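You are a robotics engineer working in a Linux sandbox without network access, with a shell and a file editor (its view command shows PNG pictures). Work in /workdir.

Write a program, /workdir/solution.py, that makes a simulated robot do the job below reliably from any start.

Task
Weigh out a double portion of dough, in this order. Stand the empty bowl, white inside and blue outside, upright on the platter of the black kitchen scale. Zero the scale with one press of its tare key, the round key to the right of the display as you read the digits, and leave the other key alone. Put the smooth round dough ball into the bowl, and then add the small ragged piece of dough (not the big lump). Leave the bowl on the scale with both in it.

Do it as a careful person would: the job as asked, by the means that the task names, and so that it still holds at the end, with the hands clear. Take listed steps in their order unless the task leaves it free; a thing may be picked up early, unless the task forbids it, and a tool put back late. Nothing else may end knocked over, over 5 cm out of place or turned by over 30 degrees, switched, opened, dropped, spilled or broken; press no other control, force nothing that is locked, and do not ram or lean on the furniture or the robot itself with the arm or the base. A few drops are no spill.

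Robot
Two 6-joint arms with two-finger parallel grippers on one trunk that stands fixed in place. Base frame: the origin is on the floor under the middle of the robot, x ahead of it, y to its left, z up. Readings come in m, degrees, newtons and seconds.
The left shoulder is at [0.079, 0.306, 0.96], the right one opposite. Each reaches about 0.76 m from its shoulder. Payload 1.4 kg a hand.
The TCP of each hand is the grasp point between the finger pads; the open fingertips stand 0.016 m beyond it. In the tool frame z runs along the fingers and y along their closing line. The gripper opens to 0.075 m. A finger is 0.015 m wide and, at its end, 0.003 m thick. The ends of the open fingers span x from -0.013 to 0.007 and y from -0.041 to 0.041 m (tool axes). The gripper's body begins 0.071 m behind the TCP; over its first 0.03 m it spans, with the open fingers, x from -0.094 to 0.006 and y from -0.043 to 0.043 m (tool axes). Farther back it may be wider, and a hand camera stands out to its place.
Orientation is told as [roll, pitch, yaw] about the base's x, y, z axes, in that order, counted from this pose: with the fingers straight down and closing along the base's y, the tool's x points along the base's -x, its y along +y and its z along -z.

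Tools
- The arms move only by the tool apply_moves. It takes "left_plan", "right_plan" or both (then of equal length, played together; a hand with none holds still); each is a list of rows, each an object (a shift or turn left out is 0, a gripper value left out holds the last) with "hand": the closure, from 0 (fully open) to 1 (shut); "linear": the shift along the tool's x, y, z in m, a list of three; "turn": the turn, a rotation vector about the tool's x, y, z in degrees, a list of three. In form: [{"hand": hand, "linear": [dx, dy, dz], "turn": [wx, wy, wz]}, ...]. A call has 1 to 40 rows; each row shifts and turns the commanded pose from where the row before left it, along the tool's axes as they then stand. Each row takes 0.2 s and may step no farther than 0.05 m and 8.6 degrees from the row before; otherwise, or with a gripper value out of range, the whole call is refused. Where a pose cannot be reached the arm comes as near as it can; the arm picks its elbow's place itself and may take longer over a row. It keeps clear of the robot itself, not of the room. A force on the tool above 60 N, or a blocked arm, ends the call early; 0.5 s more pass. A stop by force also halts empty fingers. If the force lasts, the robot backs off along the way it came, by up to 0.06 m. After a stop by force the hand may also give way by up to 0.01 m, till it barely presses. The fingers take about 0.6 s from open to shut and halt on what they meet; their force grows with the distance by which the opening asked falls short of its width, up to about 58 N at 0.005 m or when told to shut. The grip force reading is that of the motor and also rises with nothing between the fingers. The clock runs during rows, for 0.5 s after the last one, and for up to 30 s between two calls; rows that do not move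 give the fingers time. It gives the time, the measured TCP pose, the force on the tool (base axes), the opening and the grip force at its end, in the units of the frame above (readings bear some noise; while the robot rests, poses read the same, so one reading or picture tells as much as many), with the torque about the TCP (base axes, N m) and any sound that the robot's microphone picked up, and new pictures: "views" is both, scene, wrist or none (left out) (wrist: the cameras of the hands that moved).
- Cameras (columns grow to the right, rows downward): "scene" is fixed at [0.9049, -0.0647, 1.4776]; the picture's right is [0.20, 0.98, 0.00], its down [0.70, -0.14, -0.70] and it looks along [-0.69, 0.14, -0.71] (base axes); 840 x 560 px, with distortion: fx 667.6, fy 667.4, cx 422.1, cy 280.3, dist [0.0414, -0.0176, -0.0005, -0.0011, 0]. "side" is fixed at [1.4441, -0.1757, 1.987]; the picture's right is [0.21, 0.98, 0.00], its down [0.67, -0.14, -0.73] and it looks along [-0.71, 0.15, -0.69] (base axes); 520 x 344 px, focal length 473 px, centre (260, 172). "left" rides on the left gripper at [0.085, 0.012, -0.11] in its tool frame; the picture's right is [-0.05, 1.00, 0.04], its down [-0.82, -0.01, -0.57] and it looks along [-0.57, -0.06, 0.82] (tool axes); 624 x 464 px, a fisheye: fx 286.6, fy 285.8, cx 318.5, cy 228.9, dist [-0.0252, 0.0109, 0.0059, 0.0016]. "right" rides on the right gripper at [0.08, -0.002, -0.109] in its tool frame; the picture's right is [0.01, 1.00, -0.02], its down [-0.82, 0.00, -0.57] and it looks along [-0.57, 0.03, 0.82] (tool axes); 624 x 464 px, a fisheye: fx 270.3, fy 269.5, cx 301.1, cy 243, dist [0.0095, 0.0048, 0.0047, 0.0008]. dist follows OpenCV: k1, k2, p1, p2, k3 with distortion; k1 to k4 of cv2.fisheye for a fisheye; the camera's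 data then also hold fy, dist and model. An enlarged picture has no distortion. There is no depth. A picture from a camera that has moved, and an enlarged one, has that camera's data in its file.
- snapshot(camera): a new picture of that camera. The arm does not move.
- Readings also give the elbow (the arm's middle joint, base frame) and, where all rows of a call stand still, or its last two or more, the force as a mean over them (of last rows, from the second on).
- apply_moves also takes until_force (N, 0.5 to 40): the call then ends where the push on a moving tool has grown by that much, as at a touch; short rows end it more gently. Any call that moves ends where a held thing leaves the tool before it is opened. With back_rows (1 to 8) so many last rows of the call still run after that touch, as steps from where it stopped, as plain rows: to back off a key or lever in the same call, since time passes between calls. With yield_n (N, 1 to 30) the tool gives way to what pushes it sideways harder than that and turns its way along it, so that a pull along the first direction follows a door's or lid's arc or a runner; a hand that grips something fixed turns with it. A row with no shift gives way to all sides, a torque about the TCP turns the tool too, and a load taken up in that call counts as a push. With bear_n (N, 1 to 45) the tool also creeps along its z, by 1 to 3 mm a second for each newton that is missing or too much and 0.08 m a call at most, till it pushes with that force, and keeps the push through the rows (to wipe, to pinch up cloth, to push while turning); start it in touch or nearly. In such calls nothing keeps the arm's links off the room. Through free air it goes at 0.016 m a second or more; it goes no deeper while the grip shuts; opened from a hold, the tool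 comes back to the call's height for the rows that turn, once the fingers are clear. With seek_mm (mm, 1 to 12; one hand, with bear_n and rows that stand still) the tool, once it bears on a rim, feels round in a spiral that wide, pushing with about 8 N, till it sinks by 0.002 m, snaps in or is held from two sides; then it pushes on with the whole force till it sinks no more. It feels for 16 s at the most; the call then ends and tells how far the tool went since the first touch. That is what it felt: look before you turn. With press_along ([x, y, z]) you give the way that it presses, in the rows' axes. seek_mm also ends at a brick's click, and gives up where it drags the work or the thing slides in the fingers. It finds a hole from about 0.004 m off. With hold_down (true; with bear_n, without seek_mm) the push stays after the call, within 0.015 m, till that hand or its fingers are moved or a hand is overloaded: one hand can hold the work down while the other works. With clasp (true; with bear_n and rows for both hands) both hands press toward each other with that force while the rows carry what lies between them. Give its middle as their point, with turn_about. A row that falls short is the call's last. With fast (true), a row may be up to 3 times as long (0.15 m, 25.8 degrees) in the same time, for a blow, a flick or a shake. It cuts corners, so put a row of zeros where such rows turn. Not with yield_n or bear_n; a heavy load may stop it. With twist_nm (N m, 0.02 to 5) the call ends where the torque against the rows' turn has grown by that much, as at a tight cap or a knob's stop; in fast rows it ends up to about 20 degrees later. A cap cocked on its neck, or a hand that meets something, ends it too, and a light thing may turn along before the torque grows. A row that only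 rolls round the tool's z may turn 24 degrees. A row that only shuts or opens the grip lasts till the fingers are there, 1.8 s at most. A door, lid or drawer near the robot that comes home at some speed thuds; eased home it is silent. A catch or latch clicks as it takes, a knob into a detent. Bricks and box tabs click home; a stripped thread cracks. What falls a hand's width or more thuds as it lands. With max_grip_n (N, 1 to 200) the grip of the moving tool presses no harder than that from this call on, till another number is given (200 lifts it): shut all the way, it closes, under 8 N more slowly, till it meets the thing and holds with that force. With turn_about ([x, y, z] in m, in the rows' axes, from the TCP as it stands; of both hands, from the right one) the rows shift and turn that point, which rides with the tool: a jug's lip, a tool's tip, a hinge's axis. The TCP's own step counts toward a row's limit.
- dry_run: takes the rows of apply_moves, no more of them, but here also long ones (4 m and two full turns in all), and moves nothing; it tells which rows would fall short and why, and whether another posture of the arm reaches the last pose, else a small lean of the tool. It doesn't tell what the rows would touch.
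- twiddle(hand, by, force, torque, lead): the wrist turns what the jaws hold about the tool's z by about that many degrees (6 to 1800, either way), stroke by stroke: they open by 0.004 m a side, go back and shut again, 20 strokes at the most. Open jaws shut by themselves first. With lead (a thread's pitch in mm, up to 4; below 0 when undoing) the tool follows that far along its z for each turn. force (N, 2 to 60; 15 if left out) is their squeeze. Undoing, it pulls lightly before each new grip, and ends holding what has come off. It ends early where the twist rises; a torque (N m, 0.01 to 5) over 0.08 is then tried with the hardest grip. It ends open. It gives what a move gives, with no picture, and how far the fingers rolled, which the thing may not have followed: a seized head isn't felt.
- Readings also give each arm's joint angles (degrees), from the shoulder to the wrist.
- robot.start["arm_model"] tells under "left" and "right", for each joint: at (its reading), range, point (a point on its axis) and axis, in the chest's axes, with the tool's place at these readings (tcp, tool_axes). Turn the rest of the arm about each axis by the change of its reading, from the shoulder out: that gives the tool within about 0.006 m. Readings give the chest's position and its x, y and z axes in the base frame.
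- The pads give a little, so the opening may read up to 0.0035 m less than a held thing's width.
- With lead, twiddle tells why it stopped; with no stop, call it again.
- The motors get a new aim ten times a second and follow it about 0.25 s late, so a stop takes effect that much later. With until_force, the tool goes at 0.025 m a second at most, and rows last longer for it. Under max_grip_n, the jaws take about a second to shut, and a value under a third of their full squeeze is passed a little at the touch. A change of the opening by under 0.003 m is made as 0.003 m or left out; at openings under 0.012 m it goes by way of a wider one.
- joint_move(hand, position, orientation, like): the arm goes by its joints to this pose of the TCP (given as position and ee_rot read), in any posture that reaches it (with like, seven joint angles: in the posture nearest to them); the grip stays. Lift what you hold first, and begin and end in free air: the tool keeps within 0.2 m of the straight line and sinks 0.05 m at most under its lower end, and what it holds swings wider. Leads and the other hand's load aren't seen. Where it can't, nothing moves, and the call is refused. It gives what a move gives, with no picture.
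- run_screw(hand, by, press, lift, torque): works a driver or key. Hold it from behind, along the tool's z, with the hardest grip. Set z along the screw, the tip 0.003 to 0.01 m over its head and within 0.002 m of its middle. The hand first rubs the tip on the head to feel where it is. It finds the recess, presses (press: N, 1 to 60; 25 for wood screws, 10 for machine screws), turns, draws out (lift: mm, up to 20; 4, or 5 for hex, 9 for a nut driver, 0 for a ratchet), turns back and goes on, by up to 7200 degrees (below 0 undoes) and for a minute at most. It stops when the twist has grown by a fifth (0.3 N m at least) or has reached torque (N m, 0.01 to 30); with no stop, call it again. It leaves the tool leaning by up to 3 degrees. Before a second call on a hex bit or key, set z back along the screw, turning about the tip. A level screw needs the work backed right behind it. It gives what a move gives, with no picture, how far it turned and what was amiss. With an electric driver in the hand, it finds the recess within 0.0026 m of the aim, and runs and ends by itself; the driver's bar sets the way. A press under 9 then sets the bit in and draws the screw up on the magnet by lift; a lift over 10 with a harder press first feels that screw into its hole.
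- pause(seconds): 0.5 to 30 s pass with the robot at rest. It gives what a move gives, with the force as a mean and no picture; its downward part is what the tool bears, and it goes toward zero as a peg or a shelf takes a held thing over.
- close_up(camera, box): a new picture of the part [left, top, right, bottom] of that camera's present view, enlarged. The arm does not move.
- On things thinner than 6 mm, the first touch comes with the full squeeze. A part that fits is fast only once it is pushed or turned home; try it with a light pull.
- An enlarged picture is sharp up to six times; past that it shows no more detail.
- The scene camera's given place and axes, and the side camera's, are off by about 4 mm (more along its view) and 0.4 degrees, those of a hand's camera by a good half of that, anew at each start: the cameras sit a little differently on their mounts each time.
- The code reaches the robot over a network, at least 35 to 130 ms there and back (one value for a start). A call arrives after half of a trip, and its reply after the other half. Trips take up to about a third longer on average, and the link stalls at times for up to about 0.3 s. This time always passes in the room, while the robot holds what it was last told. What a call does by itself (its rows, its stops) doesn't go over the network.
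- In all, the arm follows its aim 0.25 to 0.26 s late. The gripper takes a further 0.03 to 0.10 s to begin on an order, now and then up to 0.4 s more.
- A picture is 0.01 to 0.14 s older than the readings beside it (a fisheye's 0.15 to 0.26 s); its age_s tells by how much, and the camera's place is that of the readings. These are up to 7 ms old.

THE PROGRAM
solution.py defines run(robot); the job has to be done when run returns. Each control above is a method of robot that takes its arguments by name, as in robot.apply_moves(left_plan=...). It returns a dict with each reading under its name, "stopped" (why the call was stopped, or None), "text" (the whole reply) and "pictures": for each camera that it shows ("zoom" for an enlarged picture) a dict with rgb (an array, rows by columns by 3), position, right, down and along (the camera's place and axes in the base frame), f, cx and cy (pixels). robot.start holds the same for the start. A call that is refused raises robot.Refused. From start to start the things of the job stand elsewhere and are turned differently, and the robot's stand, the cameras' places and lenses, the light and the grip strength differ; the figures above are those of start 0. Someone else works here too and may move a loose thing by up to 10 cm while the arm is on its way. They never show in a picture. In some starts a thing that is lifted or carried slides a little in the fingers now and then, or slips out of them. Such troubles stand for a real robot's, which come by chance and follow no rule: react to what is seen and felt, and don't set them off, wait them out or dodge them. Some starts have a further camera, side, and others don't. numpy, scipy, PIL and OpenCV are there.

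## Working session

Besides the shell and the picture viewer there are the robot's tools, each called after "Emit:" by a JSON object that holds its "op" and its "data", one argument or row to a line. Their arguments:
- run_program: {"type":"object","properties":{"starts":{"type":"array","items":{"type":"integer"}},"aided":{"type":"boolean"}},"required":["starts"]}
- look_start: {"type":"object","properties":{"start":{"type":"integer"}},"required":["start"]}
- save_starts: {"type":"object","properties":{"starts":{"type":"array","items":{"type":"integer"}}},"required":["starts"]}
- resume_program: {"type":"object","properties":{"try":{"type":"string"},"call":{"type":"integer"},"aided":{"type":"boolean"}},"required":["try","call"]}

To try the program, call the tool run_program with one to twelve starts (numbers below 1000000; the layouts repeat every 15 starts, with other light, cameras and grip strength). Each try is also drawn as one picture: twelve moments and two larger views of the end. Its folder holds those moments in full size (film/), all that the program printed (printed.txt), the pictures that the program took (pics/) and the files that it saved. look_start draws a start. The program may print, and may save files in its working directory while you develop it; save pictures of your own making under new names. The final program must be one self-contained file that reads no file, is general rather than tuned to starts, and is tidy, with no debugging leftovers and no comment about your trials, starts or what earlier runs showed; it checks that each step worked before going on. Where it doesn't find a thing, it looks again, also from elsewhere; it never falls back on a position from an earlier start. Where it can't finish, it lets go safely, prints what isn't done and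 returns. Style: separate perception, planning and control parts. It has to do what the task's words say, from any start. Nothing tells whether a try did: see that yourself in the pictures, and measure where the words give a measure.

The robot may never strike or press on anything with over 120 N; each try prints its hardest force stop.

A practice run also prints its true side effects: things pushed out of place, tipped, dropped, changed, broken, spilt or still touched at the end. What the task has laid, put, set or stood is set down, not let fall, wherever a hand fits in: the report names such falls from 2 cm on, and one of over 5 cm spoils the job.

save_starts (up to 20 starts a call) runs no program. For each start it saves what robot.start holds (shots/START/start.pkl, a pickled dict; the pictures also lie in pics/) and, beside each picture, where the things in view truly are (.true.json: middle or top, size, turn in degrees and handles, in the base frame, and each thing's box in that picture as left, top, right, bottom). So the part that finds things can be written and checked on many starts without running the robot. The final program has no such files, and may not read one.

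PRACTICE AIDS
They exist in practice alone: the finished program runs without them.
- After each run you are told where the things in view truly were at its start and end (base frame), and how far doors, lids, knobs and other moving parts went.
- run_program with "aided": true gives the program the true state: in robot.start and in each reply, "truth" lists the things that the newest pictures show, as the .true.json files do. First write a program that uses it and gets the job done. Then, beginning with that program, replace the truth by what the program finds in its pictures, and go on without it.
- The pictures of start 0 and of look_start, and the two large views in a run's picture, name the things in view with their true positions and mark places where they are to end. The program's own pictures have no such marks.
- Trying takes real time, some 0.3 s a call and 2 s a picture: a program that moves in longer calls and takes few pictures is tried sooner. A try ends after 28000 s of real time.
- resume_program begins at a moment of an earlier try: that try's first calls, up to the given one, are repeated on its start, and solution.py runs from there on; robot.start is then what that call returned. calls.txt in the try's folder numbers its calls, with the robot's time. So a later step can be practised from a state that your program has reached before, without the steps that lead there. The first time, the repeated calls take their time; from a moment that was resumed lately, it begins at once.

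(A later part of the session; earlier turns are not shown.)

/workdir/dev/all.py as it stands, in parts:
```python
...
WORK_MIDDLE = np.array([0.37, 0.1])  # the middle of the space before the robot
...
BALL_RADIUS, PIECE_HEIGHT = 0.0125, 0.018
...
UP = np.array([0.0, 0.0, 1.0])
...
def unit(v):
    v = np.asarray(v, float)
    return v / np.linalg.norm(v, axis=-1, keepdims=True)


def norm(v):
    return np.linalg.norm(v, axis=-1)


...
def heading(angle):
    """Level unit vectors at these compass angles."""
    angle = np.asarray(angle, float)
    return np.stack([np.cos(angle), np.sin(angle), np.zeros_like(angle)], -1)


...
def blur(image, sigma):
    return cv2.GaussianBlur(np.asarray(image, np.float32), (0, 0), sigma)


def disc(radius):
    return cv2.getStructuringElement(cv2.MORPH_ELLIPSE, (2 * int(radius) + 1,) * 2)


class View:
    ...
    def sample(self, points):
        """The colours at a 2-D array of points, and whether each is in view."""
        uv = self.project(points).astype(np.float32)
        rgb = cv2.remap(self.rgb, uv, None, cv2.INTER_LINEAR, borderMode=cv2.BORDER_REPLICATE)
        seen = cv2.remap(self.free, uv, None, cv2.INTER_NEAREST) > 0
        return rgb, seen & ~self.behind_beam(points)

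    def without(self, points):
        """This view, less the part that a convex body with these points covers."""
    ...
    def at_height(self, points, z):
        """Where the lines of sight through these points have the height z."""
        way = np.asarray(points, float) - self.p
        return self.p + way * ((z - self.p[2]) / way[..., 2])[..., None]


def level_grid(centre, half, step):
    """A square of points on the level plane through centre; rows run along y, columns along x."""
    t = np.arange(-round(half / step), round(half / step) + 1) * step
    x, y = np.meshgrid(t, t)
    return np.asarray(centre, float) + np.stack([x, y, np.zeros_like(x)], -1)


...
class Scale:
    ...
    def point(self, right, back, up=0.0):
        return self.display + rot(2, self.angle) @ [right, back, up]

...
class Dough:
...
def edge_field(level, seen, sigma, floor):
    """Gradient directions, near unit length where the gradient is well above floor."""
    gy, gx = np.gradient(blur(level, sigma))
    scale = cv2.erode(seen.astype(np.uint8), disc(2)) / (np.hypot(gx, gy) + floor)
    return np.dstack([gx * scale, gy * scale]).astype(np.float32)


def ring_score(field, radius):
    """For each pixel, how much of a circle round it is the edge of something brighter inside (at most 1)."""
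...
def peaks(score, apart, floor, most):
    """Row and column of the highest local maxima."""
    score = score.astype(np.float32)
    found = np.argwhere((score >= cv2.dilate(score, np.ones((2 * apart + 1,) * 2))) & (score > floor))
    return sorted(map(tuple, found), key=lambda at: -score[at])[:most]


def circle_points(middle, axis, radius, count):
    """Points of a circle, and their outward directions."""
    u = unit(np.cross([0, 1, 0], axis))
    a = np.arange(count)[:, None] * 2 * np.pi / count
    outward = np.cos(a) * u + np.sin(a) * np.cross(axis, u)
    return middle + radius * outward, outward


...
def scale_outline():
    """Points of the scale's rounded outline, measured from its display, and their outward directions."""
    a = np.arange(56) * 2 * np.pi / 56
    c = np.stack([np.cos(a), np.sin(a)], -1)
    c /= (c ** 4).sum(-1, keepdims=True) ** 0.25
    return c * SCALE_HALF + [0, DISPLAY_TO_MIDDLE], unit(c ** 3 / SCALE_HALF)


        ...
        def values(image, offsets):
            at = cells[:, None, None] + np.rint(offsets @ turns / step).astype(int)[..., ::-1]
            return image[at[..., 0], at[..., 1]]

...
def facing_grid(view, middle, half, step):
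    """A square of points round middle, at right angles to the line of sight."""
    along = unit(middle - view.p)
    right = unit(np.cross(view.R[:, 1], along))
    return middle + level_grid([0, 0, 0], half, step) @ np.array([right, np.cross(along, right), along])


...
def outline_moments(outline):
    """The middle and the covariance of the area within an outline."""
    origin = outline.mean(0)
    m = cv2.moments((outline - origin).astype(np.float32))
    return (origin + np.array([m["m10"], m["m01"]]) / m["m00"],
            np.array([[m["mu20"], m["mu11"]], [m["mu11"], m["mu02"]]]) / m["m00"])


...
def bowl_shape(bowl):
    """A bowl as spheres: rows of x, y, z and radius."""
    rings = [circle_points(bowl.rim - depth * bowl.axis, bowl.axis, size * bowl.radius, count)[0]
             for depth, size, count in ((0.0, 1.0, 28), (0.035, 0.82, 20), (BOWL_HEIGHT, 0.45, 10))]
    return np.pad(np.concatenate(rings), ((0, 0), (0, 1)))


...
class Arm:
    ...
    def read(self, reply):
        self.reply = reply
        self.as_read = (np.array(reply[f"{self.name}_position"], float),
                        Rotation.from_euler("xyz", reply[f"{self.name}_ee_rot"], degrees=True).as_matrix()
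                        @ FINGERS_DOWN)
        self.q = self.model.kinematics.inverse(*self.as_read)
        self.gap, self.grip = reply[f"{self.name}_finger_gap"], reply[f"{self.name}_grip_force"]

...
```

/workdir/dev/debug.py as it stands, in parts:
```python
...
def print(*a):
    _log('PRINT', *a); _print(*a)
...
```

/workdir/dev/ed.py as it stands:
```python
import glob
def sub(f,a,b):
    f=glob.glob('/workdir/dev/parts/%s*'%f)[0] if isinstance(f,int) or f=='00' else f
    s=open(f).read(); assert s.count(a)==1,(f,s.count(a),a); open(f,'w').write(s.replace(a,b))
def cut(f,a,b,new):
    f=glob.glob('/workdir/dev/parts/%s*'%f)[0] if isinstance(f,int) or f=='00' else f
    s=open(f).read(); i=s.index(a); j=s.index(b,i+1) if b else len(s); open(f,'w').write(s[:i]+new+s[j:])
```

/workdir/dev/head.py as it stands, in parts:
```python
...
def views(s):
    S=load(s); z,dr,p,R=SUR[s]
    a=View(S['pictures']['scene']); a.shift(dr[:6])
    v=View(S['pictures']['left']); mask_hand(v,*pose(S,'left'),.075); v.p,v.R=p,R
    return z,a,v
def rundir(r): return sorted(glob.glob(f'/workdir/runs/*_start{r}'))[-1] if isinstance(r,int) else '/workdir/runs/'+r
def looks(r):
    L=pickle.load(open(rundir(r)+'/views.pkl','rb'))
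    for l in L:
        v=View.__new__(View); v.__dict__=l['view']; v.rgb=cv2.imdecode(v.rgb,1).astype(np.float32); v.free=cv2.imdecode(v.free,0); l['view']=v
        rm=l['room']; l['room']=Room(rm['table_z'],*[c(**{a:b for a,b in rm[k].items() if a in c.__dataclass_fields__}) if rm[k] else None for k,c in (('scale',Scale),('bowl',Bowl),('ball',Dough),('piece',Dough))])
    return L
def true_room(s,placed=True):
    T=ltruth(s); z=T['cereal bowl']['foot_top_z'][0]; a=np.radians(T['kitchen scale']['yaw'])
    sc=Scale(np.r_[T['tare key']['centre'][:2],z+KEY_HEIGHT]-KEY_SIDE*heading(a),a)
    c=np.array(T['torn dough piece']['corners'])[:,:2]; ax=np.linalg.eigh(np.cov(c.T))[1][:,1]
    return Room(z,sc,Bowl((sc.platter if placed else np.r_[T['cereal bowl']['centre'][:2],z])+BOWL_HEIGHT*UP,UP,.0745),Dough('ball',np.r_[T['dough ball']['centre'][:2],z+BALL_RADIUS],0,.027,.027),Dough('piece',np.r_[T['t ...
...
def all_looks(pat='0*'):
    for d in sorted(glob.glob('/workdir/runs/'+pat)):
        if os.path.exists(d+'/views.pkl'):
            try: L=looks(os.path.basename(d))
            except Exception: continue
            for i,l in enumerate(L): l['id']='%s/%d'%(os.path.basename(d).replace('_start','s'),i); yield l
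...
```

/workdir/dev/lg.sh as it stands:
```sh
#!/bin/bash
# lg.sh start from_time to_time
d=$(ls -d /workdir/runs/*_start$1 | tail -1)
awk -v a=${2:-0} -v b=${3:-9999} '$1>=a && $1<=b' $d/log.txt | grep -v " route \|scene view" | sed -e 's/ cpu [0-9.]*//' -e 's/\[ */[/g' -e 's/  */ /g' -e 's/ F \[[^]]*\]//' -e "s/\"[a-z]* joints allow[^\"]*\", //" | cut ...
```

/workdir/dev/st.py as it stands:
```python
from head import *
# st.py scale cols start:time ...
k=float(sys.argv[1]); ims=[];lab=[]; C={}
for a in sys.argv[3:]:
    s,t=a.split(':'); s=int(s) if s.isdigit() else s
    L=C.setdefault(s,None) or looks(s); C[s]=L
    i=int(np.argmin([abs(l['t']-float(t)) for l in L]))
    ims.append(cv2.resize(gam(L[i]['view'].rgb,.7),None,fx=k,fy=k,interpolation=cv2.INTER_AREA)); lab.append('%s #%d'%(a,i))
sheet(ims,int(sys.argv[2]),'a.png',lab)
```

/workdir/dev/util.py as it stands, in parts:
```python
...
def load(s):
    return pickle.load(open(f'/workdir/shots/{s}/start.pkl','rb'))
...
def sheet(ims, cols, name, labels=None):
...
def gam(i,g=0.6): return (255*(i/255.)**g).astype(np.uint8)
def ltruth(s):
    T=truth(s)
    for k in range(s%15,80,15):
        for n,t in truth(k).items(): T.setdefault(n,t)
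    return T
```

```bash
cd /workdir/dev && cat > an.sh <<'E'
#!/bin/bash
# an.sh RUN : anomalies
for d in /workdir/runs/$1_*; do echo "## ${d##*/}"; grep -E "NONE|NOT REG|TEXT|DRY|PRINT|EXC|one_digit False" $d/log.txt | grep -v "heard: click\|Done:" | sed -e 's/ cpu [0-9.]*//' -e 's/\[ */[/g' -e 's/  */ /g' -e 's/ #[0-9]*//' -e 's/find //' -e 's/ NONE/-/'| cut -c1-${2:-90} | tr '\n' '|'; echo; done
E
chmod +x an.sh; ./an.sh 021; grep -h "reading_change\|contents" /workdir/runs/021*/log.txt | awk '{printf "%s %s; ", substr($3,1,1),$4}'; echo; ./lg.sh 10 20 60; ./lg.sh 9 170 215 | grep -v "look\|arrived"
```

```text
## 021_start1
141.9 ball hand-|191.1 piece hand-|
## 021_start10
 54.2 PRINT Trouble: there is no room for the hand to set the bowl down.|133.0 one_digit False|154.0 ball hand-|173.1 ball hand-|210.1 piece hand-|226.2 piece hand-|
## 021_start11
101.2 ball hand-|119.8 ball hand-|152.8 piece hand-|169.5 piece hand-|
## 021_start13
134.8 ball hand-|171.6 piece hand-|188.2 piece hand-|
## 021_start2
105.5 ball hand-|119.6 ball hand-|153.2 piece hand-|170.0 piece hand-|
## 021_start3
 94.9 ball hand-|112.9 ball hand-|145.8 piece hand-|157.5 piece hand-|
## 021_start5
101.8 ball hand-|119.9 ball hand-|151.4 piece hand-|166.9 piece hand-|
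## 021_start6
112.2 ball hand-|112.2 DRY left hand would fall short: row 8 (row 8: the arm would meet the robot's body; s|115.7 DRY left hand would fall short: row 2 (row 2: the arm would meet the robot's body; s|116.6 DRY left hand would fall short: row 2 (row 2: the arm would meet the robot's body; s|117.5 DRY left hand would fall short: row 2 (row 2: the arm would meet the robot's body; s|135.9 ball hand-|166.7 piece hand-|180.2 piece hand-|
## 021_start7
150.4 ball hand-|183.9 piece hand-|196.7 piece hand-|
## 021_start9
115.1 ball hand-|132.3 ball hand-|174.1 piece hand-|193.0 PRINT Trouble: the dough piece stayed on the table.|233.0 piece hand-|254.9 piece hand-|
c 0; c 0; c 468; r 0.94; c 1512; r 0.83; c 32; c 0; c 0; c 1565; r 0.96; c 2930; r 0.66; c 0; c 0; c 870; r 0.94; c 1936; r 0.68; c 30; c 0; c 801; r 0.96; c 1946; r 0.80; c 0; c 0; c 923; r 0.92; c 2210; r 0.73; c 0; c 0; c 984; r 0.96; c 2078; r 0.77; c 0; c 0; c 711; r 0.93; c 1884; r 0.72; c 0; c 0; c 558; r 0.92; c 1890; r 0.72; c 0; c 0; c 690; r 0.95; c 1759; r 0.71; c 0; c 0; c 903; r 0.95; c 883; r 0.17; c 724; r 0.18; c 1111; r 0.18; c 2394; r 0.78; 
 20.8 #13 arrived [-0.6 0.8 -0.3] gap 0.04 0.1
 22.4 #14 truth moved cereal bowl [0.356, -0.362, 0.751] 1
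 23.4 #15 grip 0.0122 40.1
 24.6 #17 truth moved cereal bowl [0.36, -0.36, 0.755] 0
 25.8 #19 truth moved cereal bowl [0.359, -0.36, 0.772] 0
 26.6 #20 look 3 right ok area 0.042 jump [1. -1.7 -1.3] tcp [397.4 -307.6 70.1]
 26.6 #20 held [362. -364.3 802.6] [-0.011 -0.006 1. ] ([-2.1, -4.8, 0.4], [-0.005, 0.003, 1.0], 1.0)
 26.6 #20 plan set the bowl down [29 52 66 82 4 112] ypr [-83 -11 -20] clear [60 92 33 38 75 199 194 642 142 7]
 29.6 #22 truth moved cereal bowl [0.359, -0.36, 0.785] 0
 30.9 #24 truth moved cereal bowl [0.358, -0.357, 0.798] 1
 32.1 #26 truth moved cereal bowl [0.36, -0.316, 0.799] 4
 33.8 #28 truth moved cereal bowl [0.373, -0.244, 0.764] 33
 34.6 #29 look 4 right ok area 0.085 jump [-0.6 -1.2 0.5] tcp [411.4 -218. 103.5]
 34.6 #29 held [355.6 -265.3 831.9] [-0.025 -0.069 0.997] ([2.4, 3.6, -42.7], [-0.435, -0.317, 0.843], 1.0)
 34.6 #29 == put_back
 38.4 #31 truth moved cereal bowl [0.361, -0.294, 0.779] 1
 39.5 #33 truth moved cereal bowl [0.364, -0.294, 0.777] 1
 39.5 #33 sink 0.0 [416.2 -249.3 799.6] [-4.3, -1.0, -1.7]
 40.3 #35 truth moved cereal bowl [0.364, -0.294, 0.774] 1
 40.3 #35 sink 0.0 [416.2 -249.3 797. ] [-1.3, 0.3, -1.7]
 41.1 #37 truth moved cereal bowl [0.366, -0.293, 0.771] 2
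 41.1 #37 sink 0.0 [417.7 -248.6 794.7] [0.2, -0.1, -1.9]
 42.0 #39 truth moved cereal bowl [0.366, -0.293, 0.768] 2
 42.0 #39 sink 0.0 [417.5 -248.7 790.9] [-3.0, -0.6, -1.1]
 42.8 #41 truth moved cereal bowl [0.366, -0.293, 0.765] 2
 42.8 #41 sink 0.0 [417.5 -249.2 788.1] [0.1, 0.1, -1.0]
 43.6 #43 truth moved cereal bowl [0.365, -0.294, 0.762] 2
 43.6 #43 sink 0.0 [416.2 -249.6 785.1] [-0.6, 0.8, 0.5]
 44.5 #45 truth moved cereal bowl [0.365, -0.294, 0.759] 2
 44.5 #45 sink 0.0 [416.3 -249.1 782. ] [0.2, -1.2, -2.2]
 45.3 #47 truth moved cereal bowl [0.364, -0.294, 0.756] 2
 45.3 #47 sink 0.0 [415.7 -249.5 779.6] [-0.1, -0.7, -1.4]
 46.1 #49 truth moved cereal bowl [0.364, -0.294, 0.752] 2
 46.1 #49 sink 0.0 [415.4 -249.2 775.3] [-2.9, 0.0, -1.0]
 47.0 #51 sink 0.0 [415.3 -249. 773.9] [-3.7, -1.1, -0.8]
 47.8 #53 sink 4.2 [415.2 -249.5 773.5] [-0.7, 0.3, 0.3]
 50.0 #56 grip 0.0349 0.0
 50.0 #56 == release
 51.8 #59 grip 0.049 0.0
 54.2 #61 PRINT Trouble: there is no room for the hand to set the bowl down.
 54.2 #61 == withdraw
 56.7 #63 arrived [0. 1.9 2.6] gap 0.049 0.1
 56.7 #63 == place_bowl
 56.7 #63 == search bowl
 56.7 #64 find bowl scene [363.4 -300.6 781.5] err [-0.6 -6.6 31.5] score 1.00
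 56.7 #64 == search scale
 56.7 #65 find scale scene [293.9 7.3 735.5] err [-0.1 -5.7 -1.5] score 1.99
 58.0 #66 grip 0.0398 0.0
 58.0 #66 plan take the bowl [20 38 106 39 24 41] ypr [-20 -12 -20] clear [27 112 106 40 171 15 314 313 326 79 122]
 58.0 #66 plan look [1 35 87 65 1 3] ypr [-5 8 0] clear [134 196 189 150 285 67 448 429 580 183 52]
174.1 #155 find piece hand NONE
174.1 #155 plan take the dough piece [-22 59 74 46 -1 63] ypr [-87 0 0] clear [4 282 284 91 105 127 202 16 832 62 103]
179.4 #160 grip 0.0292 0.1
180.6 #161 grip 0.0262 0.1
181.4 #162 grip 0.0232 0.2
182.7 #163 grip 0.0202 0.0
184.0 #164 grip 0.0175 0.4
185.2 #165 grip 0.0145 0.9
186.0 #166 grip 0.0145 1.4
193.0 #169 find piece hand [377.1 134.6 718.5] err [-0.9 -4.4 0.5] score 0.99
193.0 #169 PRINT Trouble: the dough piece stayed on the table.
193.0 #169 == withdraw
196.9 #171 == search bowl
196.9 #172 find bowl scene [341. -101.7 805.5] err [-1. -3.7 33.5] score 1.00
196.9 #172 == search scale
196.9 #173 find scale scene [277.6 -6.2 731.5] err [0.6 -4.2 0.5] score 1.84
196.9 #173 == add_dough piece
196.9 #173 == readings
200.7 #176 find bowl hand [341.1 -101.8 805.5] err [-0.9 -3.8 33.5] score 1.00
200.7 #176 find scale hand [276.4 -6.6 731.5] err [-0.6 -4.6 0.5] score 1.84
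200.7 #176 find bowl hand [341.1 -101.7 805.5] err [-0.9 -3.7 33.5] score 1.00
200.7 #176 contents 883 [330.6 -105.1 761. ]
200.7 #176 reading_change 0.17
206.1 #179 find bowl hand [341.2 -101.9 805.5] err [-0.8 -3.9 33.5] score 1.00
206.1 #179 find scale hand [277.2 -7. 731.5] err [0.2 -5. 0.5] score 1.84
206.1 #179 find bowl hand [341.1 -101.9 805.5] err [-0.9 -3.9 33.5] score 1.00
206.1 #179 contents 724 [334.6 -105.6 761. ]
206.1 #179 reading_change 0.18
210.8 #182 find bowl hand [341. -101.3 805.5] err [-1. -3.3 33.5] score 1.00
210.8 #182 find scale hand [276.8 -5.4 731.5] err [-0.2 -3.4 0.5] score 1.84
210.8 #182 find bowl hand [341. -101.3 805.5] err [-1. -3.3 33.5] score 1.00
210.8 #182 contents 1111 [333.1 -102.3 761. ]
210.8 #182 reading_change 0.18
210.8 #182 == search piece
210.8 #183 find piece scene [379.2 130.8 718.5] err [1.2 -8.2 0.5] score 1.07
210.8 #183 == take_dough piece
214.2 #184 grip 0.0504 0.0
```

```bash
cd /workdir/dev && for d in /workdir/runs/02[01]_*; do echo "## ${d##*/}"; grep -E "plan take the bowl| grip .* [2-6][0-9]\.[0-9]$| held " $d/log.txt | sed -e 's/ cpu [0-9.]*//' -e 's/\[ */[/g' -e 's/  */ /g' -e 's/clear.*//' -e 's/ #[0-9]*//' -e 's/held \[[^]]*\] \[[^]]*\]/held/' | awk '/plan/{p=$0;next} /grip/{print p, $0; next} {print}' | tr '\n' ' '| cut -c1-330; echo; done; ./lg.sh 9 160 193 | grep -v grip
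```

```text
## 020_start1
 15.4 plan take the bowl [13 30 120 41 18 43] ypr [-29 -4 -19]   22.6 grip 0.0112 42.6  25.1 held ([0.8, -2.6, 0.7], [0.006, 0.004, 1.0], 1.0)  25.1 held ([0.1, 0.2, 0.1], [0.007, 0.003, 1.0], 1.0)  39.1 held ([0.9, -0.7, 1.0], [0.032, 0.023, 0.999], 1.0)  39.1 held ([-0.0, -0.1, 0.1], [0.031, 0.024, 0.999], 1.0)  15.4 plan take

## 020_start12
 23.8 plan take the bowl [-18 62 57 46 14 -31] ypr [13 -4 -19]   30.8 grip 0.0112 36.8  34.0 held ([5.3, 0.2, 1.3], [0.033, 0.027, 0.999], 1.0)  34.0 held ([-0.0, -0.0, -0.0], [0.033, 0.027, 0.999], 1.0)  40.4 held ([-1.4, 1.0, 1.2], [-0.031, 0.002, 1.0], 1.0)  40.4 held ([-0.0, 0.1, 0.1], [-0.03, 0.001, 1.0], 1.0)  23.8 plan ta

## 020_start3
 24.9 plan take the bowl [-41 62 57 40 -9 51] ypr [-95 -5 19]   32.8 grip 0.011 41.3  35.8 held ([2.6, -3.6, 1.6], [-0.028, -0.003, 1.0], 1.0)  35.8 held ([-0.2, 0.0, 0.1], [-0.029, -0.004, 1.0], 1.0)  43.3 held ([-3.1, 1.9, 0.6], [0.01, -0.014, 1.0], 1.0)  43.3 held ([0.0, 0.1, -0.1], [0.009, -0.014, 1.0], 1.0)  47.5 held ([-0.

## 020_start4
 20.3 plan take the bowl [10 68 48 67 -20 -32] ypr [37 -4 19]   26.9 grip 0.0121 43.0  29.5 held ([-1.3, 5.2, -0.6], [0.004, -0.013, 1.0], 1.0)  29.5 held ([0.0, 0.1, -0.1], [0.005, -0.013, 1.0], 1.0)  37.4 held ([-2.7, 0.2, -1.4], [0.053, -0.0, 0.999], 1.0)  37.4 held ([0.0, -0.2, 0.2], [0.054, 0.001, 0.999], 1.0)  20.3 plan ta

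## 020_start7
 21.9 plan take the bowl [30 53 77 35 12 -30] ypr [61 -5 -19]   28.3 grip 0.0115 50.3  31.1 held ([1.5, 0.8, 1.3], [0.009, 0.008, 1.0], 0.96)  31.1 held ([-0.1, 0.1, 0.0], [0.009, 0.008, 1.0], 0.96)  43.2 held ([0.3, -16.0, 10.8], [0.104, 0.111, 0.988], 0.64)  43.2 held ([-1.2, -5.4, 4.5], [0.097, 0.143, 0.985], 0.68)  82.6 plan

## 020_start8
 22.4 plan take the bowl [32 53 77 39 14 -31] ypr [61 -5 -19]   29.1 grip 0.0118 39.6  31.9 held ([0.0, 0.7, 1.6], [-0.01, 0.009, 1.0], 1.0)  31.9 held ([-0.2, 0.1, 0.2], [-0.009, 0.009, 1.0], 1.0)  40.7 held ([-0.0, -0.0, -0.1], [0.0, 0.003, 1.0], 1.0)  40.7 held ([0.1, 0.1, -0.0], [0.001, 0.003, 1.0], 1.0)  22.4 plan take the 

## 021_start1
 16.7 plan take the bowl [16 28 125 35 23 45] ypr [-27 -11 -20]   23.7 grip 0.0112 44.0  26.9 held ([-0.5, -1.2, 1.6], [0.013, 0.008, 1.0], 1.0)  50.8 held ([0.9, -0.2, 0.3], [0.029, 0.028, 0.999], 1.0)  16.7 plan take the bowl [16 28 125 35 23 45] ypr [-27 -11 -20]   80.3 grip 0.0 40.9 

## 021_start10
 16.6 plan take the bowl [7 39 105 39 24 40] ypr [-33 -11 -20]   23.4 grip 0.0122 40.1  26.6 held ([-2.1, -4.8, 0.4], [-0.005, 0.003, 1.0], 1.0)  34.6 held ([2.4, 3.6, -42.7], [-0.435, -0.317, 0.843], 1.0)  70.9 plan take the bowl [-17 35 111 33 -21 -37] ypr [15 -12 20]   79.0 grip 0.0117 41.2  82.7 held ([-3.2, 3.3, 0.0], [0.0,

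## 021_start11
 23.7 plan take the bowl [-53 55 71 31 -13 29] ypr [-82 -11 20]   30.4 grip 0.0126 39.8  34.6 held ([3.9, -0.9, 0.5], [0.024, -0.024, 0.999], 1.0)  44.3 held ([0.1, 0.4, -0.1], [-0.006, 0.028, 1.0], 0.89)  23.7 plan take the bowl [-53 55 71 31 -13 29] ypr [-82 -11 20]   65.1 grip 0.0 44.1 

## 021_start13
 23.4 plan take the bowl [32 54 79 26 12 -25] ypr [59 -11 -20]   30.4 grip 0.0124 40.1  34.4 held ([3.2, 0.1, -0.6], [-0.013, 0.024, 1.0], 0.98)  48.1 held ([1.5, 1.3, -2.8], [-0.036, 0.008, 0.999], 0.99)  23.4 plan take the bowl [32 54 79 26 12 -25] ypr [59 -11 -20]   75.5 grip 0.0 36.3 

## 021_start2
 21.1 plan take the bowl [35 53 77 30 6 -39] ypr [75 -12 -20]   28.1 grip 0.012 42.2  33.8 held ([0.8, -1.4, 0.4], [-0.021, 0.005, 1.0], 1.0)  44.1 held ([-0.4, -0.4, 0.4], [0.01, 0.0, 1.0], 1.0)  21.1 plan take the bowl [35 53 77 30 6 -39] ypr [75 -12 -20]   72.4 grip 0.0 42.5 

## 021_start3
 19.2 plan take the bowl [-40 53 75 29 -12 29] ypr [-74 -11 20]   27.0 grip 0.013 39.8  31.0 held ([3.1, -4.3, 0.3], [0.003, -0.005, 1.0], 1.0)  39.5 held ([-0.8, 0.7, -0.6], [-0.01, 0.029, 1.0], 1.0)  19.2 plan take the bowl [-40 53 75 29 -12 29] ypr [-74 -11 20]   61.0 grip 0.0 46.1 

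## 021_start5
 22.5 plan take the bowl [-30 58 68 34 14 -31] ypr [0 -12 -20]   29.3 grip 0.0126 39.7  34.5 held ([-0.3, -4.1, -3.1], [0.019, 0.043, 0.999], 1.0)  44.7 held ([-1.1, -0.2, -3.9], [-0.0, 0.008, 1.0], 1.0)  22.5 plan take the bowl [-30 58 68 34 14 -31] ypr [0 -12 -20]   65.2 grip 0.0 44.1 

## 021_start6
 21.1 plan take the bowl [30 50 85 30 17 -14] ypr [41 -11 -20]   28.5 grip 0.0122 42.5  32.6 held ([4.5, -0.7, 0.8], [0.019, 0.024, 1.0], 1.0)  48.8 held ([1.3, 0.5, -0.3], [-0.029, 0.008, 1.0], 0.96)  21.1 plan take the bowl [30 50 85 30 17 -14] ypr [41 -11 -20]   75.7 grip 0.0 43.0 

## 021_start7
 22.9 plan take the bowl [30 55 75 32 13 -18] ypr [50 -11 -20]   30.5 grip 0.0123 50.1  34.6 held ([4.0, 0.9, 1.9], [0.005, 0.028, 1.0], 1.0)  50.7 held ([0.8, 0.5, 0.1], [0.005, 0.019, 1.0], 1.0)  22.9 plan take the bowl [30 55 75 32 13 -18] ypr [50 -11 -20]   80.0 grip 0.0 38.5 

## 021_start9
 17.2 plan take the bowl [18 29 126 36 17 47] ypr [-26 -3 -20]   23.9 grip 0.0122 40.1  27.0 held ([3.8, -4.4, 0.9], [-0.004, 0.036, 0.999], 0.94)  42.6 held ([0.9, 1.0, 0.2], [-0.016, 0.008, 1.0], 1.0)  17.2 plan take the bowl [18 29 126 36 17 47] ypr [-26 -3 -20]   72.0 grip 0.0 44.7 

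160.0 #146 arrived [-4.3 0. 2.1] gap 0.0504 0.0
160.7 #147 look 14 left ok area 0.119 jump [0.6 -1.5 1.7] tcp [440.8 160.3 95.5]
160.7 #147 find piece hand [377.1 134.7 718.5] err [-0.9 -4.3 0.5] score 0.99
160.7 #147 plan take the dough piece [-31 45 102 32 -1 23] ypr [-55 0 0] clear [4 142 195 44 48 66 136 12 415 62 141]
168.2 #151 arrived [0. 0.1 -0.4] gap 0.0504 0.0
169.0 #152 look 15 left ok area 0.042 jump [0. 0.1 -0.2] tcp [377.8 133.8 49.7]
169.0 #152 find piece hand [496.1 164.9 718.5] err [118.1 25.9 0.5] score 0.46
169.0 #152 plan take the dough piece [-22 59 73 46 -1 62] ypr [-86 0 0] clear [4 282 282 90 105 127 201 16 828 62 103]
173.4 #154 arrived [-1. 2.5 -0.2] gap 0.0504 0.0
174.1 #155 look 16 left ok area 0.051 jump [-1.5 -1.7 0.8] tcp [493.8 164. 51.1]
174.1 #155 find piece hand NONE
174.1 #155 plan take the dough piece [-22 59 74 46 -1 63] ypr [-87 0 0] clear [4 282 284 91 105 127 202 16 832 62 103]
178.4 #159 arrived [0.2 0.8 -1.1] gap 0.0504 0.1
192.2 #168 arrived [-2.3 0.2 -0.3] gap 0.0145 0.0
193.0 #169 look 17 left ok area 0.118 jump [1.3 0.2 -0.7] tcp [438.1 159.5 94.7]
193.0 #169 find piece hand [377.1 134.6 718.5] err [-0.9 -4.4 0.5] score 0.99
193.0 #169 PRINT Trouble: the dough piece stayed on the table.
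193.0 #169 == withdraw
```

```bash
cd /workdir/dev && python st.py 0.62 3 10:26.6 10:34.6 9:166 9:174 9:193 10:133
```

```text
(no output)
```

View /workdir/view/a.png

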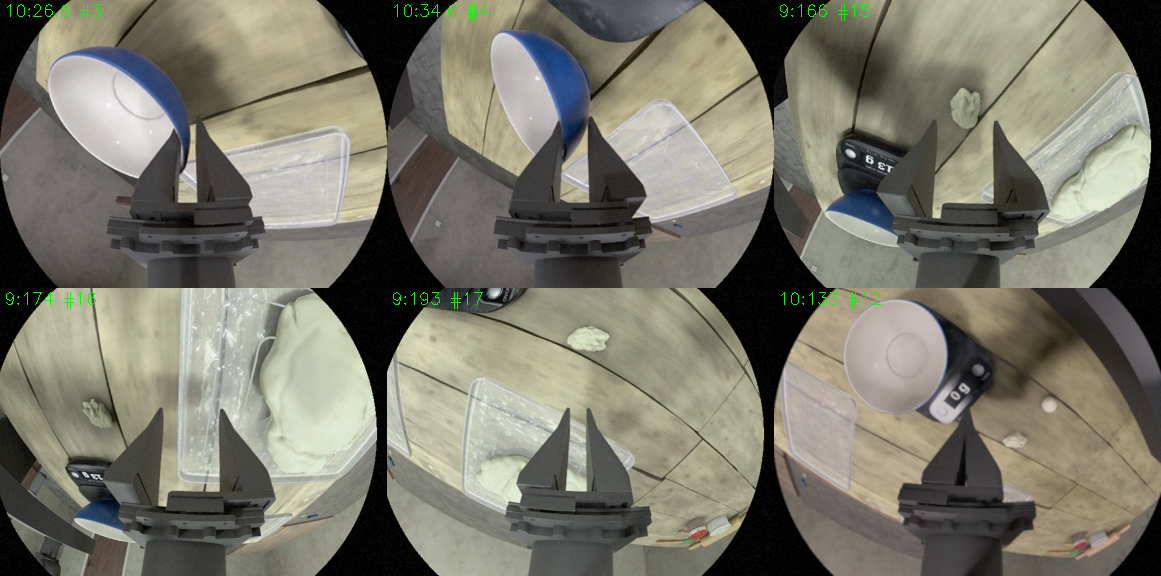

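```bash
cd /workdir/dev && python - <<'E'
import pickle
for r,a,b in (('021_start10',28,42),('020_start7',30,46)):
    print([(x[1],x[2],x[3]) for x in pickle.load(open(f'/workdir/runs/{r}/grip.pkl','rb')) if a<x[1]<b])
E
grep -h "held thing" -B3 -A3 /workdir/runs/020_start3/log.txt | cut -c1-200 | head -30; sed -n 24,32p /workdir/runs/021_start10/calls.txt | cut -c1-200; ls /workdir/runs/021_start10
```

```text
[(29.6, 0.0122, 39.9), (30.9, 0.0122, 40.4), (32.1, 0.0122, 40.4), (33.8, 0.0206, 41.2), (34.6, 0.0206, 40.8), (38.4, 0.011, 44.6), (39.5, 0.011, 44.1), (40.3, 0.011, 44.2), (41.1, 0.011, 44.7)]
[(30.3, 0.0115, 50.2), (31.1, 0.0115, 50.1), (39.9, 0.0192, 50.3), (41.2, 0.0046, 49.6), (42.4, 0.0046, 49.6), (43.2, 0.0046, 49.9)]
24 30.9 s apply_moves
25 30.9 s dry_run
26 32.1 s apply_moves
27 32.2 s dry_run
28 33.8 s apply_moves
29 34.6 s apply_moves
30 36.8 s dry_run
31 38.4 s apply_moves
32 38.5 s dry_run
calls.txt
film
film.png
grip.pkl
joints.pkl
log.txt
pics
printed.txt
solution.py
views.pkl
```

```bash
cd /workdir/dev && mkdir -p keep && cat > mkds.py <<'E'
# dataset of views for the dough detector
from head import *
D=[]
for pat in sys.argv[1:]:
  for d in sorted(glob.glob('/workdir/runs/'+pat)):
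    if os.path.exists(d+'/views.pkl'): os.system('cp -n %s/views.pkl keep/%s.pkl'%(d,os.path.basename(d)))
E
python mkds.py '015*' '02*'; du -sh keep; python - <<'E'
from ed import *
sub('head.py',"L=pickle.load(open(rundir(r)+'/views.pkl','rb'))","f=rundir(r)+'/views.pkl'; L=pickle.load(open(f if os.path.exists(f) else '/workdir/dev/keep/%s.pkl'%r,'rb'))")
E
cat > t_c.py <<'E'
from head import *
N=dict(ball='dough ball',piece='torn dough piece')
ims=[];lab=[]
for l in all_looks('021*'):
    T=l['truth']; v=l['view']
    for k,n in N.items():
        if n not in T: continue
        c=np.array(T[n]['centre'])
        if c[2]-l['z']>.02 or norm(l['pose'][0]-c)>.06: continue
        rgb,seen=v.sample(facing_grid(v,c,.04,.0008))
        col=np.log(blur(rgb,1.2)+8); g=col[...,1]-col[...,0]; y=col[...,1]-col[...,2]
        f=lambda y:np.dstack([np.clip(100+(y-np.median(y))*1000,0,255).astype(np.uint8)]*3)
        ims.append(np.vstack([gam(rgb,.7),f(g),f(y)])); lab.append(l['id'][3:])
sheet(ims,11,'a.png',lab)
E
python t_c.py
```

```text
192M	keep
```

View /workdir/view/a.png

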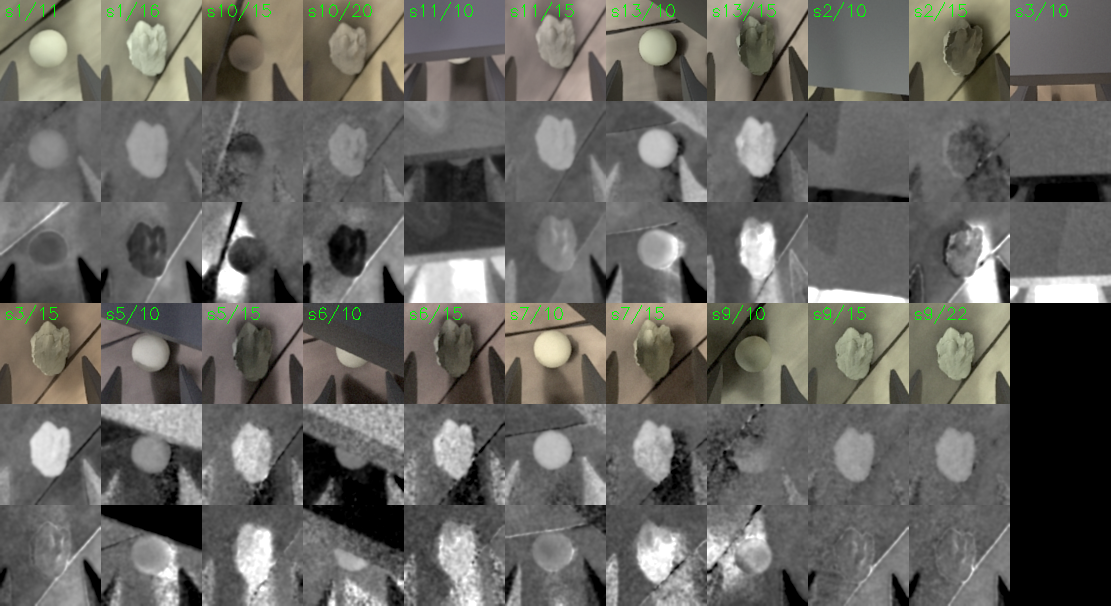

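```bash
cd /workdir/dev && cat > t_c2.py <<'E'
from head import *
N=dict(ball='dough ball',piece='torn dough piece')
for l in all_looks('021*'):
    T=l['truth']; v=l['view']
    for k,n in N.items():
        if n not in T or k=='ball': continue
        c=np.array(T[n]['centre'])
        if c[2]-l['z']>.02 or norm(l['pose'][0]-c)>.06: continue
        g=facing_grid(v,c,.05,.0008); rgb,seen=v.sample(g); r=norm(g-c)
        w=rgb[seen&(r>.03)]; d=rgb[r<.011]
        def f(w): return ' '.join('%d:%d/%d'%(np.median(w[m,1]),np.median(w[m,1]-w[m,0]),np.median(w[m,1]-w[m,2])) for a in range(20,240,35) for m in [(w[:,1]>a)&(w[:,1]<a+35)] if m.sum()>40)
        print(l['id'],'W',f(w),' D',f(d))
E
python t_c2.py
```

```text
021s1/16 W 48:-1/16 76:-1/19 118:-1/24 137:-1/28 168:-1/38  D 146:7/26 170:8/27
021s10/20 W 48:-7/14 69:-10/17 107:-15/27 139:-18/37 173:-23/45  D 83:-9/16 97:-9/17
021s11/15 W 43:-9/3 82:-12/4 102:-14/5 132:-20/10 164:-24/11  D 82:-5/9 111:-6/9
021s13/15 W 32:-5/8 74:-7/11 111:-9/13 138:-11/18  D 44:1/12 59:1/17
021s2/15 W 34:-3/17 74:-3/22 116:-4/31 136:-5/37 161:-5/44  D 44:-2/13
021s3/15 W 48:-12/12 79:-17/17 100:-24/24 129:-29/32  D 78:-6/19 95:-6/21
021s5/15 W 27:-6/2 79:-10/0 105:-14/0  D 36:0/6
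021s6/15 W 25:-8/5 82:-14/6 101:-19/7  D 40:-3/8
021s7/15 W 32:-9/9 78:-14/15 109:-19/20 138:-22/25 162:-23/29  D 47:-3/16 59:-5/20
021s9/15 W 36:0/13 77:0/16 108:-1/23 142:-1/31 165:-1/38  D 85:4/23 107:5/24 135:6/29
021s9/22 W 37:0/13 82:-1/17 107:-1/23 147:-1/31 164:-1/38  D 112:4/26 136:6/29
```

```bash
cd /workdir/dev && cat > nd.py <<'E'
def dough_tint(rgb):
    """Green against red: higher for dough than for the table's wood, in light and in shade."""
    return np.log((rgb[..., 1] + 20) / (rgb[..., 0] + 20))


def dough_spots(view, stand_z, near, reach):
    """Places where something of a dough portion's size stands out from all round it, by tint or by brightness."""
    step = 0.003
    grid = level_grid([*near[:2], stand_z + 0.011], reach + 0.04, step)
    rgb, seen = view.sample(grid)
    ring = (np.abs(norm(level_grid([0, 0, 0], 0.04, step)) - 0.033) < 0.005).astype(np.float32)
    count = cv2.filter2D(seen.astype(np.float32), -1, ring)
    wanted = seen & (count > 0.3 * ring.sum()) & (norm((grid - near)[..., :2]) < reach) & (grid[..., 0] > 0)
    score = 0.0
    for level, floor in ((dough_tint(rgb), 0.01), (np.log(rgb[..., 1] + 20), 0.08)):
        level = blur(level * seen, 1.6) / (blur(seen, 1.6) + 1e-4)
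        mean, square = (cv2.filter2D(level ** k * seen, -1, ring) / (count + 1e-2) for k in (1, 2))
        score = score + np.maximum(level - mean, 0) / np.sqrt(np.abs(square - mean ** 2) + floor ** 2)
    return [grid[at] for at in peaks(blur(score * wanted, 1.5), 7, 0.6, 8)]


def trace_outline(inside, edges, middle):
    """The closed line round middle that takes in most of the inside (0 to 1) and keeps to the edges."""
    radii, count = np.arange(8, 72), 64
    ways = heading(np.arange(count) * 2 * np.pi / count)[:, :2]
    inside, edges = (cv2.remap(image, (middle + radii[:, None] * ways[:, None]).astype(np.float32), None,
                               cv2.INTER_LINEAR, borderMode=cv2.BORDER_REPLICATE) for image in (inside, edges))
    gain = 0.5 * np.cumsum(inside - 0.5, axis=1) + np.abs((edges * ways[:, None]).sum(-1))
    bend = 0.05 * (radii[:, None] - radii) ** 2
    total, back = np.zeros(len(radii)), []
    for k in range(3 * count):
        back.append((total - bend).argmax(1))
        total = (total - bend).max(1) + gain[k % count]
    path = [total.argmax()]
    for links in back[:0:-1]:
        path.append(links[path[-1]])
    return middle + radii[path[::-1][count:2 * count], None] * ways


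def features(view, spot, stand_z, wood):
    step = 0.0005
    grid = facing_grid(view, spot, 0.044, step)
    rgb, seen = view.sample(grid)
    out = norm(grid - spot)
    around, core = seen & (np.abs(out - 0.033) < 0.005), seen & (out < 0.008)
    if around.sum() < 2000 or core.sum() < 300:
        return None
    tint, level = dough_tint(rgb), np.log(rgb[..., 1] + 20)
    ground = np.median(tint[around]); rise = np.median(tint[core]) - ground
    inside = np.clip(blur(np.where(seen, tint - ground, 0), 2.5) / max(rise, 0.015), -0.2, 1.2)
    edges = edge_field(level, seen, 1.5, 0.012)
    middle = np.full(2, len(grid) // 2, float)
    for _ in range(2):
        outline = trace_outline(inside, edges, middle)
        middle, spread = outline_moments(outline)
    mask = cv2.fillPoly(np.zeros(level.shape, np.uint8), [outline.astype(np.int32)], 1)
    inner = cv2.erode(mask, disc(6)) > 0
    if not inner.any(): return None
    band = (cv2.dilate(mask, disc(18)) > 0) & (cv2.dilate(mask, disc(6)) == 0)
    creases = cv2.morphologyEx(blur(level, 1.2), cv2.MORPH_BLACKHAT, disc(6))
    sizes = BALL_RADIUS * np.linspace(0.88, 1.2, 9)
    field = edge_field(level + 4 * tint, seen, 1.5, 0.012)
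    rings = np.array([ring_score(field, size / step) for size in sizes]) * (out < 0.012)
    k, i, j = np.unravel_index(rings.argmax(), rings.shape)
    o = norm(grid - grid[i, j]) / sizes[k]
    roundness = rings.max() / max(seen[np.abs(o - 1) < 0.15].mean(), 0.75)
    col = np.log(rgb + 20); bs = band & seen
    if not bs.any(): return None
    ci, cb = np.median(col[inner], 0), np.median(col[bs], 0)
    edge = grid[0, 0] + outline @ np.array([grid[0, 1] - grid[0, 0], grid[1, 0] - grid[0, 0]])
    m2, sp2 = outline_moments(view.at_height(edge, stand_z + PIECE_HEIGHT / 2)[:, :2])
    oi=np.clip(np.rint(outline).astype(int),0,len(grid)-1)
    ev=np.linalg.eigvalsh(spread)
    im=gam(rgb,.7); cv2.polylines(im,[outline.astype(np.int32)],True,(255,0,0))
    return dict(rise=np.median(tint[inner]) - np.median(tint[bs]), leak=(inside[bs] > 0.5).mean(), fill=(inside[inner] > 0.5).mean(), seen=seen[band].mean(), seenin=seen[mask>0].mean(),
        size=np.sqrt(mask.sum() / np.pi) * step*1e3, ratio=np.sqrt(ev[1]/ev[0]), creases=creases[inner].mean()*1e3, creaseb=creases[o<.7].mean()*1e3, round=roundness, bright=ci[1]-cb[1], blue=(ci[2]-ci[1])-(cb[2]-cb[1]),
        gt=(cb[1]-cb[0])-(wood[1]-wood[0]), gb=(cb[2]-cb[1])-(wood[2]-wood[1]), gl=cb[1]-wood[1], edge=np.abs((edges[oi[:,1],oi[:,0]]*unit(outline-middle)).sum(-1)).mean(),
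        dist=norm(spot-view.p), steep=unit(view.p-spot)[2], pm=m2, bm=view.at_height(grid[i, j], stand_z + BALL_RADIUS)[:2], im=cv2.resize(im,(100,100),interpolation=cv2.INTER_AREA))
E
cat > t_nd.py <<'E'
from head import *
from multiprocessing import Pool
exec(open('nd.py').read())
N=dict(ball='dough ball',piece='torn dough piece')
def one(idn,v,z,T,room,tcp):
    out=[]
    if room.bowl: v=v.without(bowl_shape(room.bowl)[:,:3])
    if room.scale: v=v.without(np.array([room.scale.point(*xy,up) for xy in scale_outline()[0] for up in (0,-.015)]))
    rgb, seen = v.sample(level_grid([*WORK_MIDDLE, z], 0.22, 0.005))
    if not seen.any(): return []
    rgb = rgb[seen]; wood = np.log(np.median(rgb[rgb[:, 1] >= 0.5 * np.percentile(rgb[:, 1], 70)], 0) + 20)
    C={k:np.array(T[n]['centre']) for k,n in N.items() if n in T}
    if any(c[2]-z>.024 and norm(c-tcp)<.04 for c in C.values()): return []
    C={k:np.r_[c[:2],z+.011] for k,c in C.items() if c[2]-z<.024}
    got=set()
    for rank,s in enumerate(dough_spots(v,z,np.r_[WORK_MIDDLE,z],.62)):
        f=features(v,s,z,wood)
        if not f: continue
        k=[k for k,c in C.items() if norm(c-s)<.024]; k=k[0] if k else 'no'
        if k in got: continue
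        if k!='no': got.add(k); f['err']=(f['pm' if k=='piece' else 'bm']-C[k][:2])*1e3
        out.append(dict(f,id=idn,k=k,hand=v.fisheye,rank=rank,near=norm(tcp-s)<.06))
    for k,c in C.items():
        if k not in got and v.sample(circle_points(c,UP,.014,8)[0][None])[1].all() and (norm(v.p-c)<.42 or not v.fisheye):
            out.append(dict(id=idn,k='miss',im=gam(v.sample(facing_grid(v,c,.04,.0008))[0],.7)[:100,:100]))
    return out
def run_(d):
    if isinstance(d,int):
        z,a,v=views(d); r=true_room(d,False); return sum([one('%d%s'%(d,t),w,z,ltruth(d),r,np.ones(3)) for t,w in (('',a),('h',v))],[])
    return sum([one('%s/%d'%(d[1:].replace('_start','s'),i),l['view'],l['z'],l['truth'],l['room'],l['pose'][0]) for i,l in enumerate(looks(d)) if l['room'].bowl and l['t']>45],[])
R=sum(Pool(2).map(run_,[os.path.basename(d)[:-4] for d in glob.glob('keep/*')]+list(range(80)),1),[])
pickle.dump(R,open('nd.pkl','wb'))
E
time python t_nd.py; cat > t_nd2.py <<'E'
from head import *
R=pickle.load(open('nd.pkl','rb'))
print({k:sum(r['k']==k for r in R) for k in ('ball','piece','no','miss')})
for f in 'rank rise leak fill seen seenin size ratio creases creaseb round bright blue gt gb gl edge steep'.split():
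    print('%8s'%f,' | '.join(' '.join('%6.2f'%x for x in np.percentile([r[f] for r in R if r['k']==k and (r['dist']<.42 or not r['hand'])],[1,5,50,95,99])) for k in ('ball','piece','no')))
E
python t_nd2.py
```

```text
{'ball': 264, 'piece': 354, 'no': 3092, 'miss': 4}
    rank   0.00   0.00   0.00   1.00   3.00 |   0.00   0.00   0.00   1.00   2.70 |   0.00   1.00   4.00   7.00   7.00
    rise   0.00   0.03   0.08   0.13   0.15 |   0.02   0.03   0.08   0.14   0.15 |   0.00   0.01   0.02   0.14   0.21
    leak   0.00   0.00   0.00   0.07   0.21 |   0.00   0.00   0.00   0.02   0.09 |   0.00   0.00   0.14   0.32   0.40
    fill   0.00   0.96   1.00   1.00   1.00 |   0.96   1.00   1.00   1.00   1.00 |   0.00   0.68   1.00   1.00   1.00
    seen   0.51   0.59   1.00   1.00   1.00 |   0.53   0.62   1.00   1.00   1.00 |   0.39   0.46   0.81   1.00   1.00
  seenin   0.90   0.98   1.00   1.00   1.00 |   0.94   0.99   1.00   1.00   1.00 |   0.75   0.88   1.00   1.00   1.00
    size   4.24   7.66  14.34  15.47  17.67 |   6.96  10.06  17.99  19.32  19.75 |   4.24   5.86  14.31  30.24  31.34
   ratio   1.00   1.01   1.08   1.97   2.39 |   1.11   1.20   1.51   1.95   2.43 |   1.00   1.07   1.67   4.00   4.57
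 creases   0.00   0.00   0.15   5.01  17.67 |   3.61   7.94  25.03  58.50  92.90 |   0.00   0.69   8.65  55.55 119.58
 creaseb   0.00   0.01   0.18   2.39   6.28 |   2.77   5.75  20.77  56.59  94.99 |   0.38   1.25   8.20  40.69  67.00
   round   0.39   0.61   0.88   0.93   0.94 |   0.34   0.44   0.65   0.74   0.80 |   0.20   0.27   0.39   0.52   0.61
  bright   0.05   0.32   0.57   0.87   1.16 |  -0.33   0.03   0.46   0.70   0.75 |  -1.20  -0.35   0.09   0.48   0.99
    blue  -0.09  -0.07   0.00   0.13   0.16 |  -0.12  -0.09  -0.00   0.09   0.14 |  -0.05  -0.01   0.02   0.21   0.39
      gt  -0.05  -0.01   0.00   0.02   0.03 |  -0.05  -0.01   0.00   0.02   0.03 |  -0.08  -0.03   0.00   0.09   0.13
      gb  -0.07  -0.02   0.01   0.03   0.04 |  -0.04  -0.02   0.01   0.03   0.04 |  -0.08  -0.04   0.00   0.16   0.22
      gl  -1.37  -0.67  -0.22  -0.01   0.14 |  -0.69  -0.50  -0.19  -0.05   0.01 |  -1.66  -1.46  -0.03   0.29   0.40
    edge   0.19   0.44   0.84   0.90   0.92 |   0.40   0.50   0.75   0.82   0.83 |   0.14   0.18   0.33   0.53   0.61
   steep   0.41   0.53   0.80   1.00   1.00 |   0.44   0.55   0.86   1.00   1.00 |   0.36   0.47   0.76   0.96   0.99
real	1m45.305s
user	3m23.917s
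sys	0m3.207s
```

```bash
cd /workdir/dev && cat > t_nd3.py <<'E'
from head import *
R=pickle.load(open('nd.pkl','rb'))
def cls(r):
    if r['k']=='miss': return 'no'
    if abs(r['gb'])>.1 or abs(r['gt'])>.08: return 'no'
    if r['round']>.66 and r['creaseb']<4: return 'ball'
    if not(10.5<r['size']<22.5 and r['edge']-r['leak']>.5 and r['rise']>.012 and r['seenin']>.9 and r['ratio']<3.3 and r['bright']>-.4): return 'no'
    return 'ball' if r['size']<16 and r['creases']<5 else 'piece'
R=[r for r in R if r['k']=='miss' or r['dist']<.42 or not r['hand']]
import collections; print(collections.Counter((r['k'],cls(r)) for r in R))
B=sorted([r for r in R if cls(r)!=r['k']],key=lambda r:r['k'])
sheet([r['im'] for r in B[:96]],12,'a.png',[r['k'][0]+cls(r)[0]+r['id'] for r in B])
E
python t_nd3.py
```

```text
Counter({('no', 'no'): 1647, ('piece', 'piece'): 293, ('ball', 'ball'): 233, ('piece', 'no'): 31, ('ball', 'no'): 22, ('piece', 'ball'): 7, ('miss', 'no'): 4, ('ball', 'piece'): 3, ('no', 'piece'): 3, ('no', 'ball'): 1})
```

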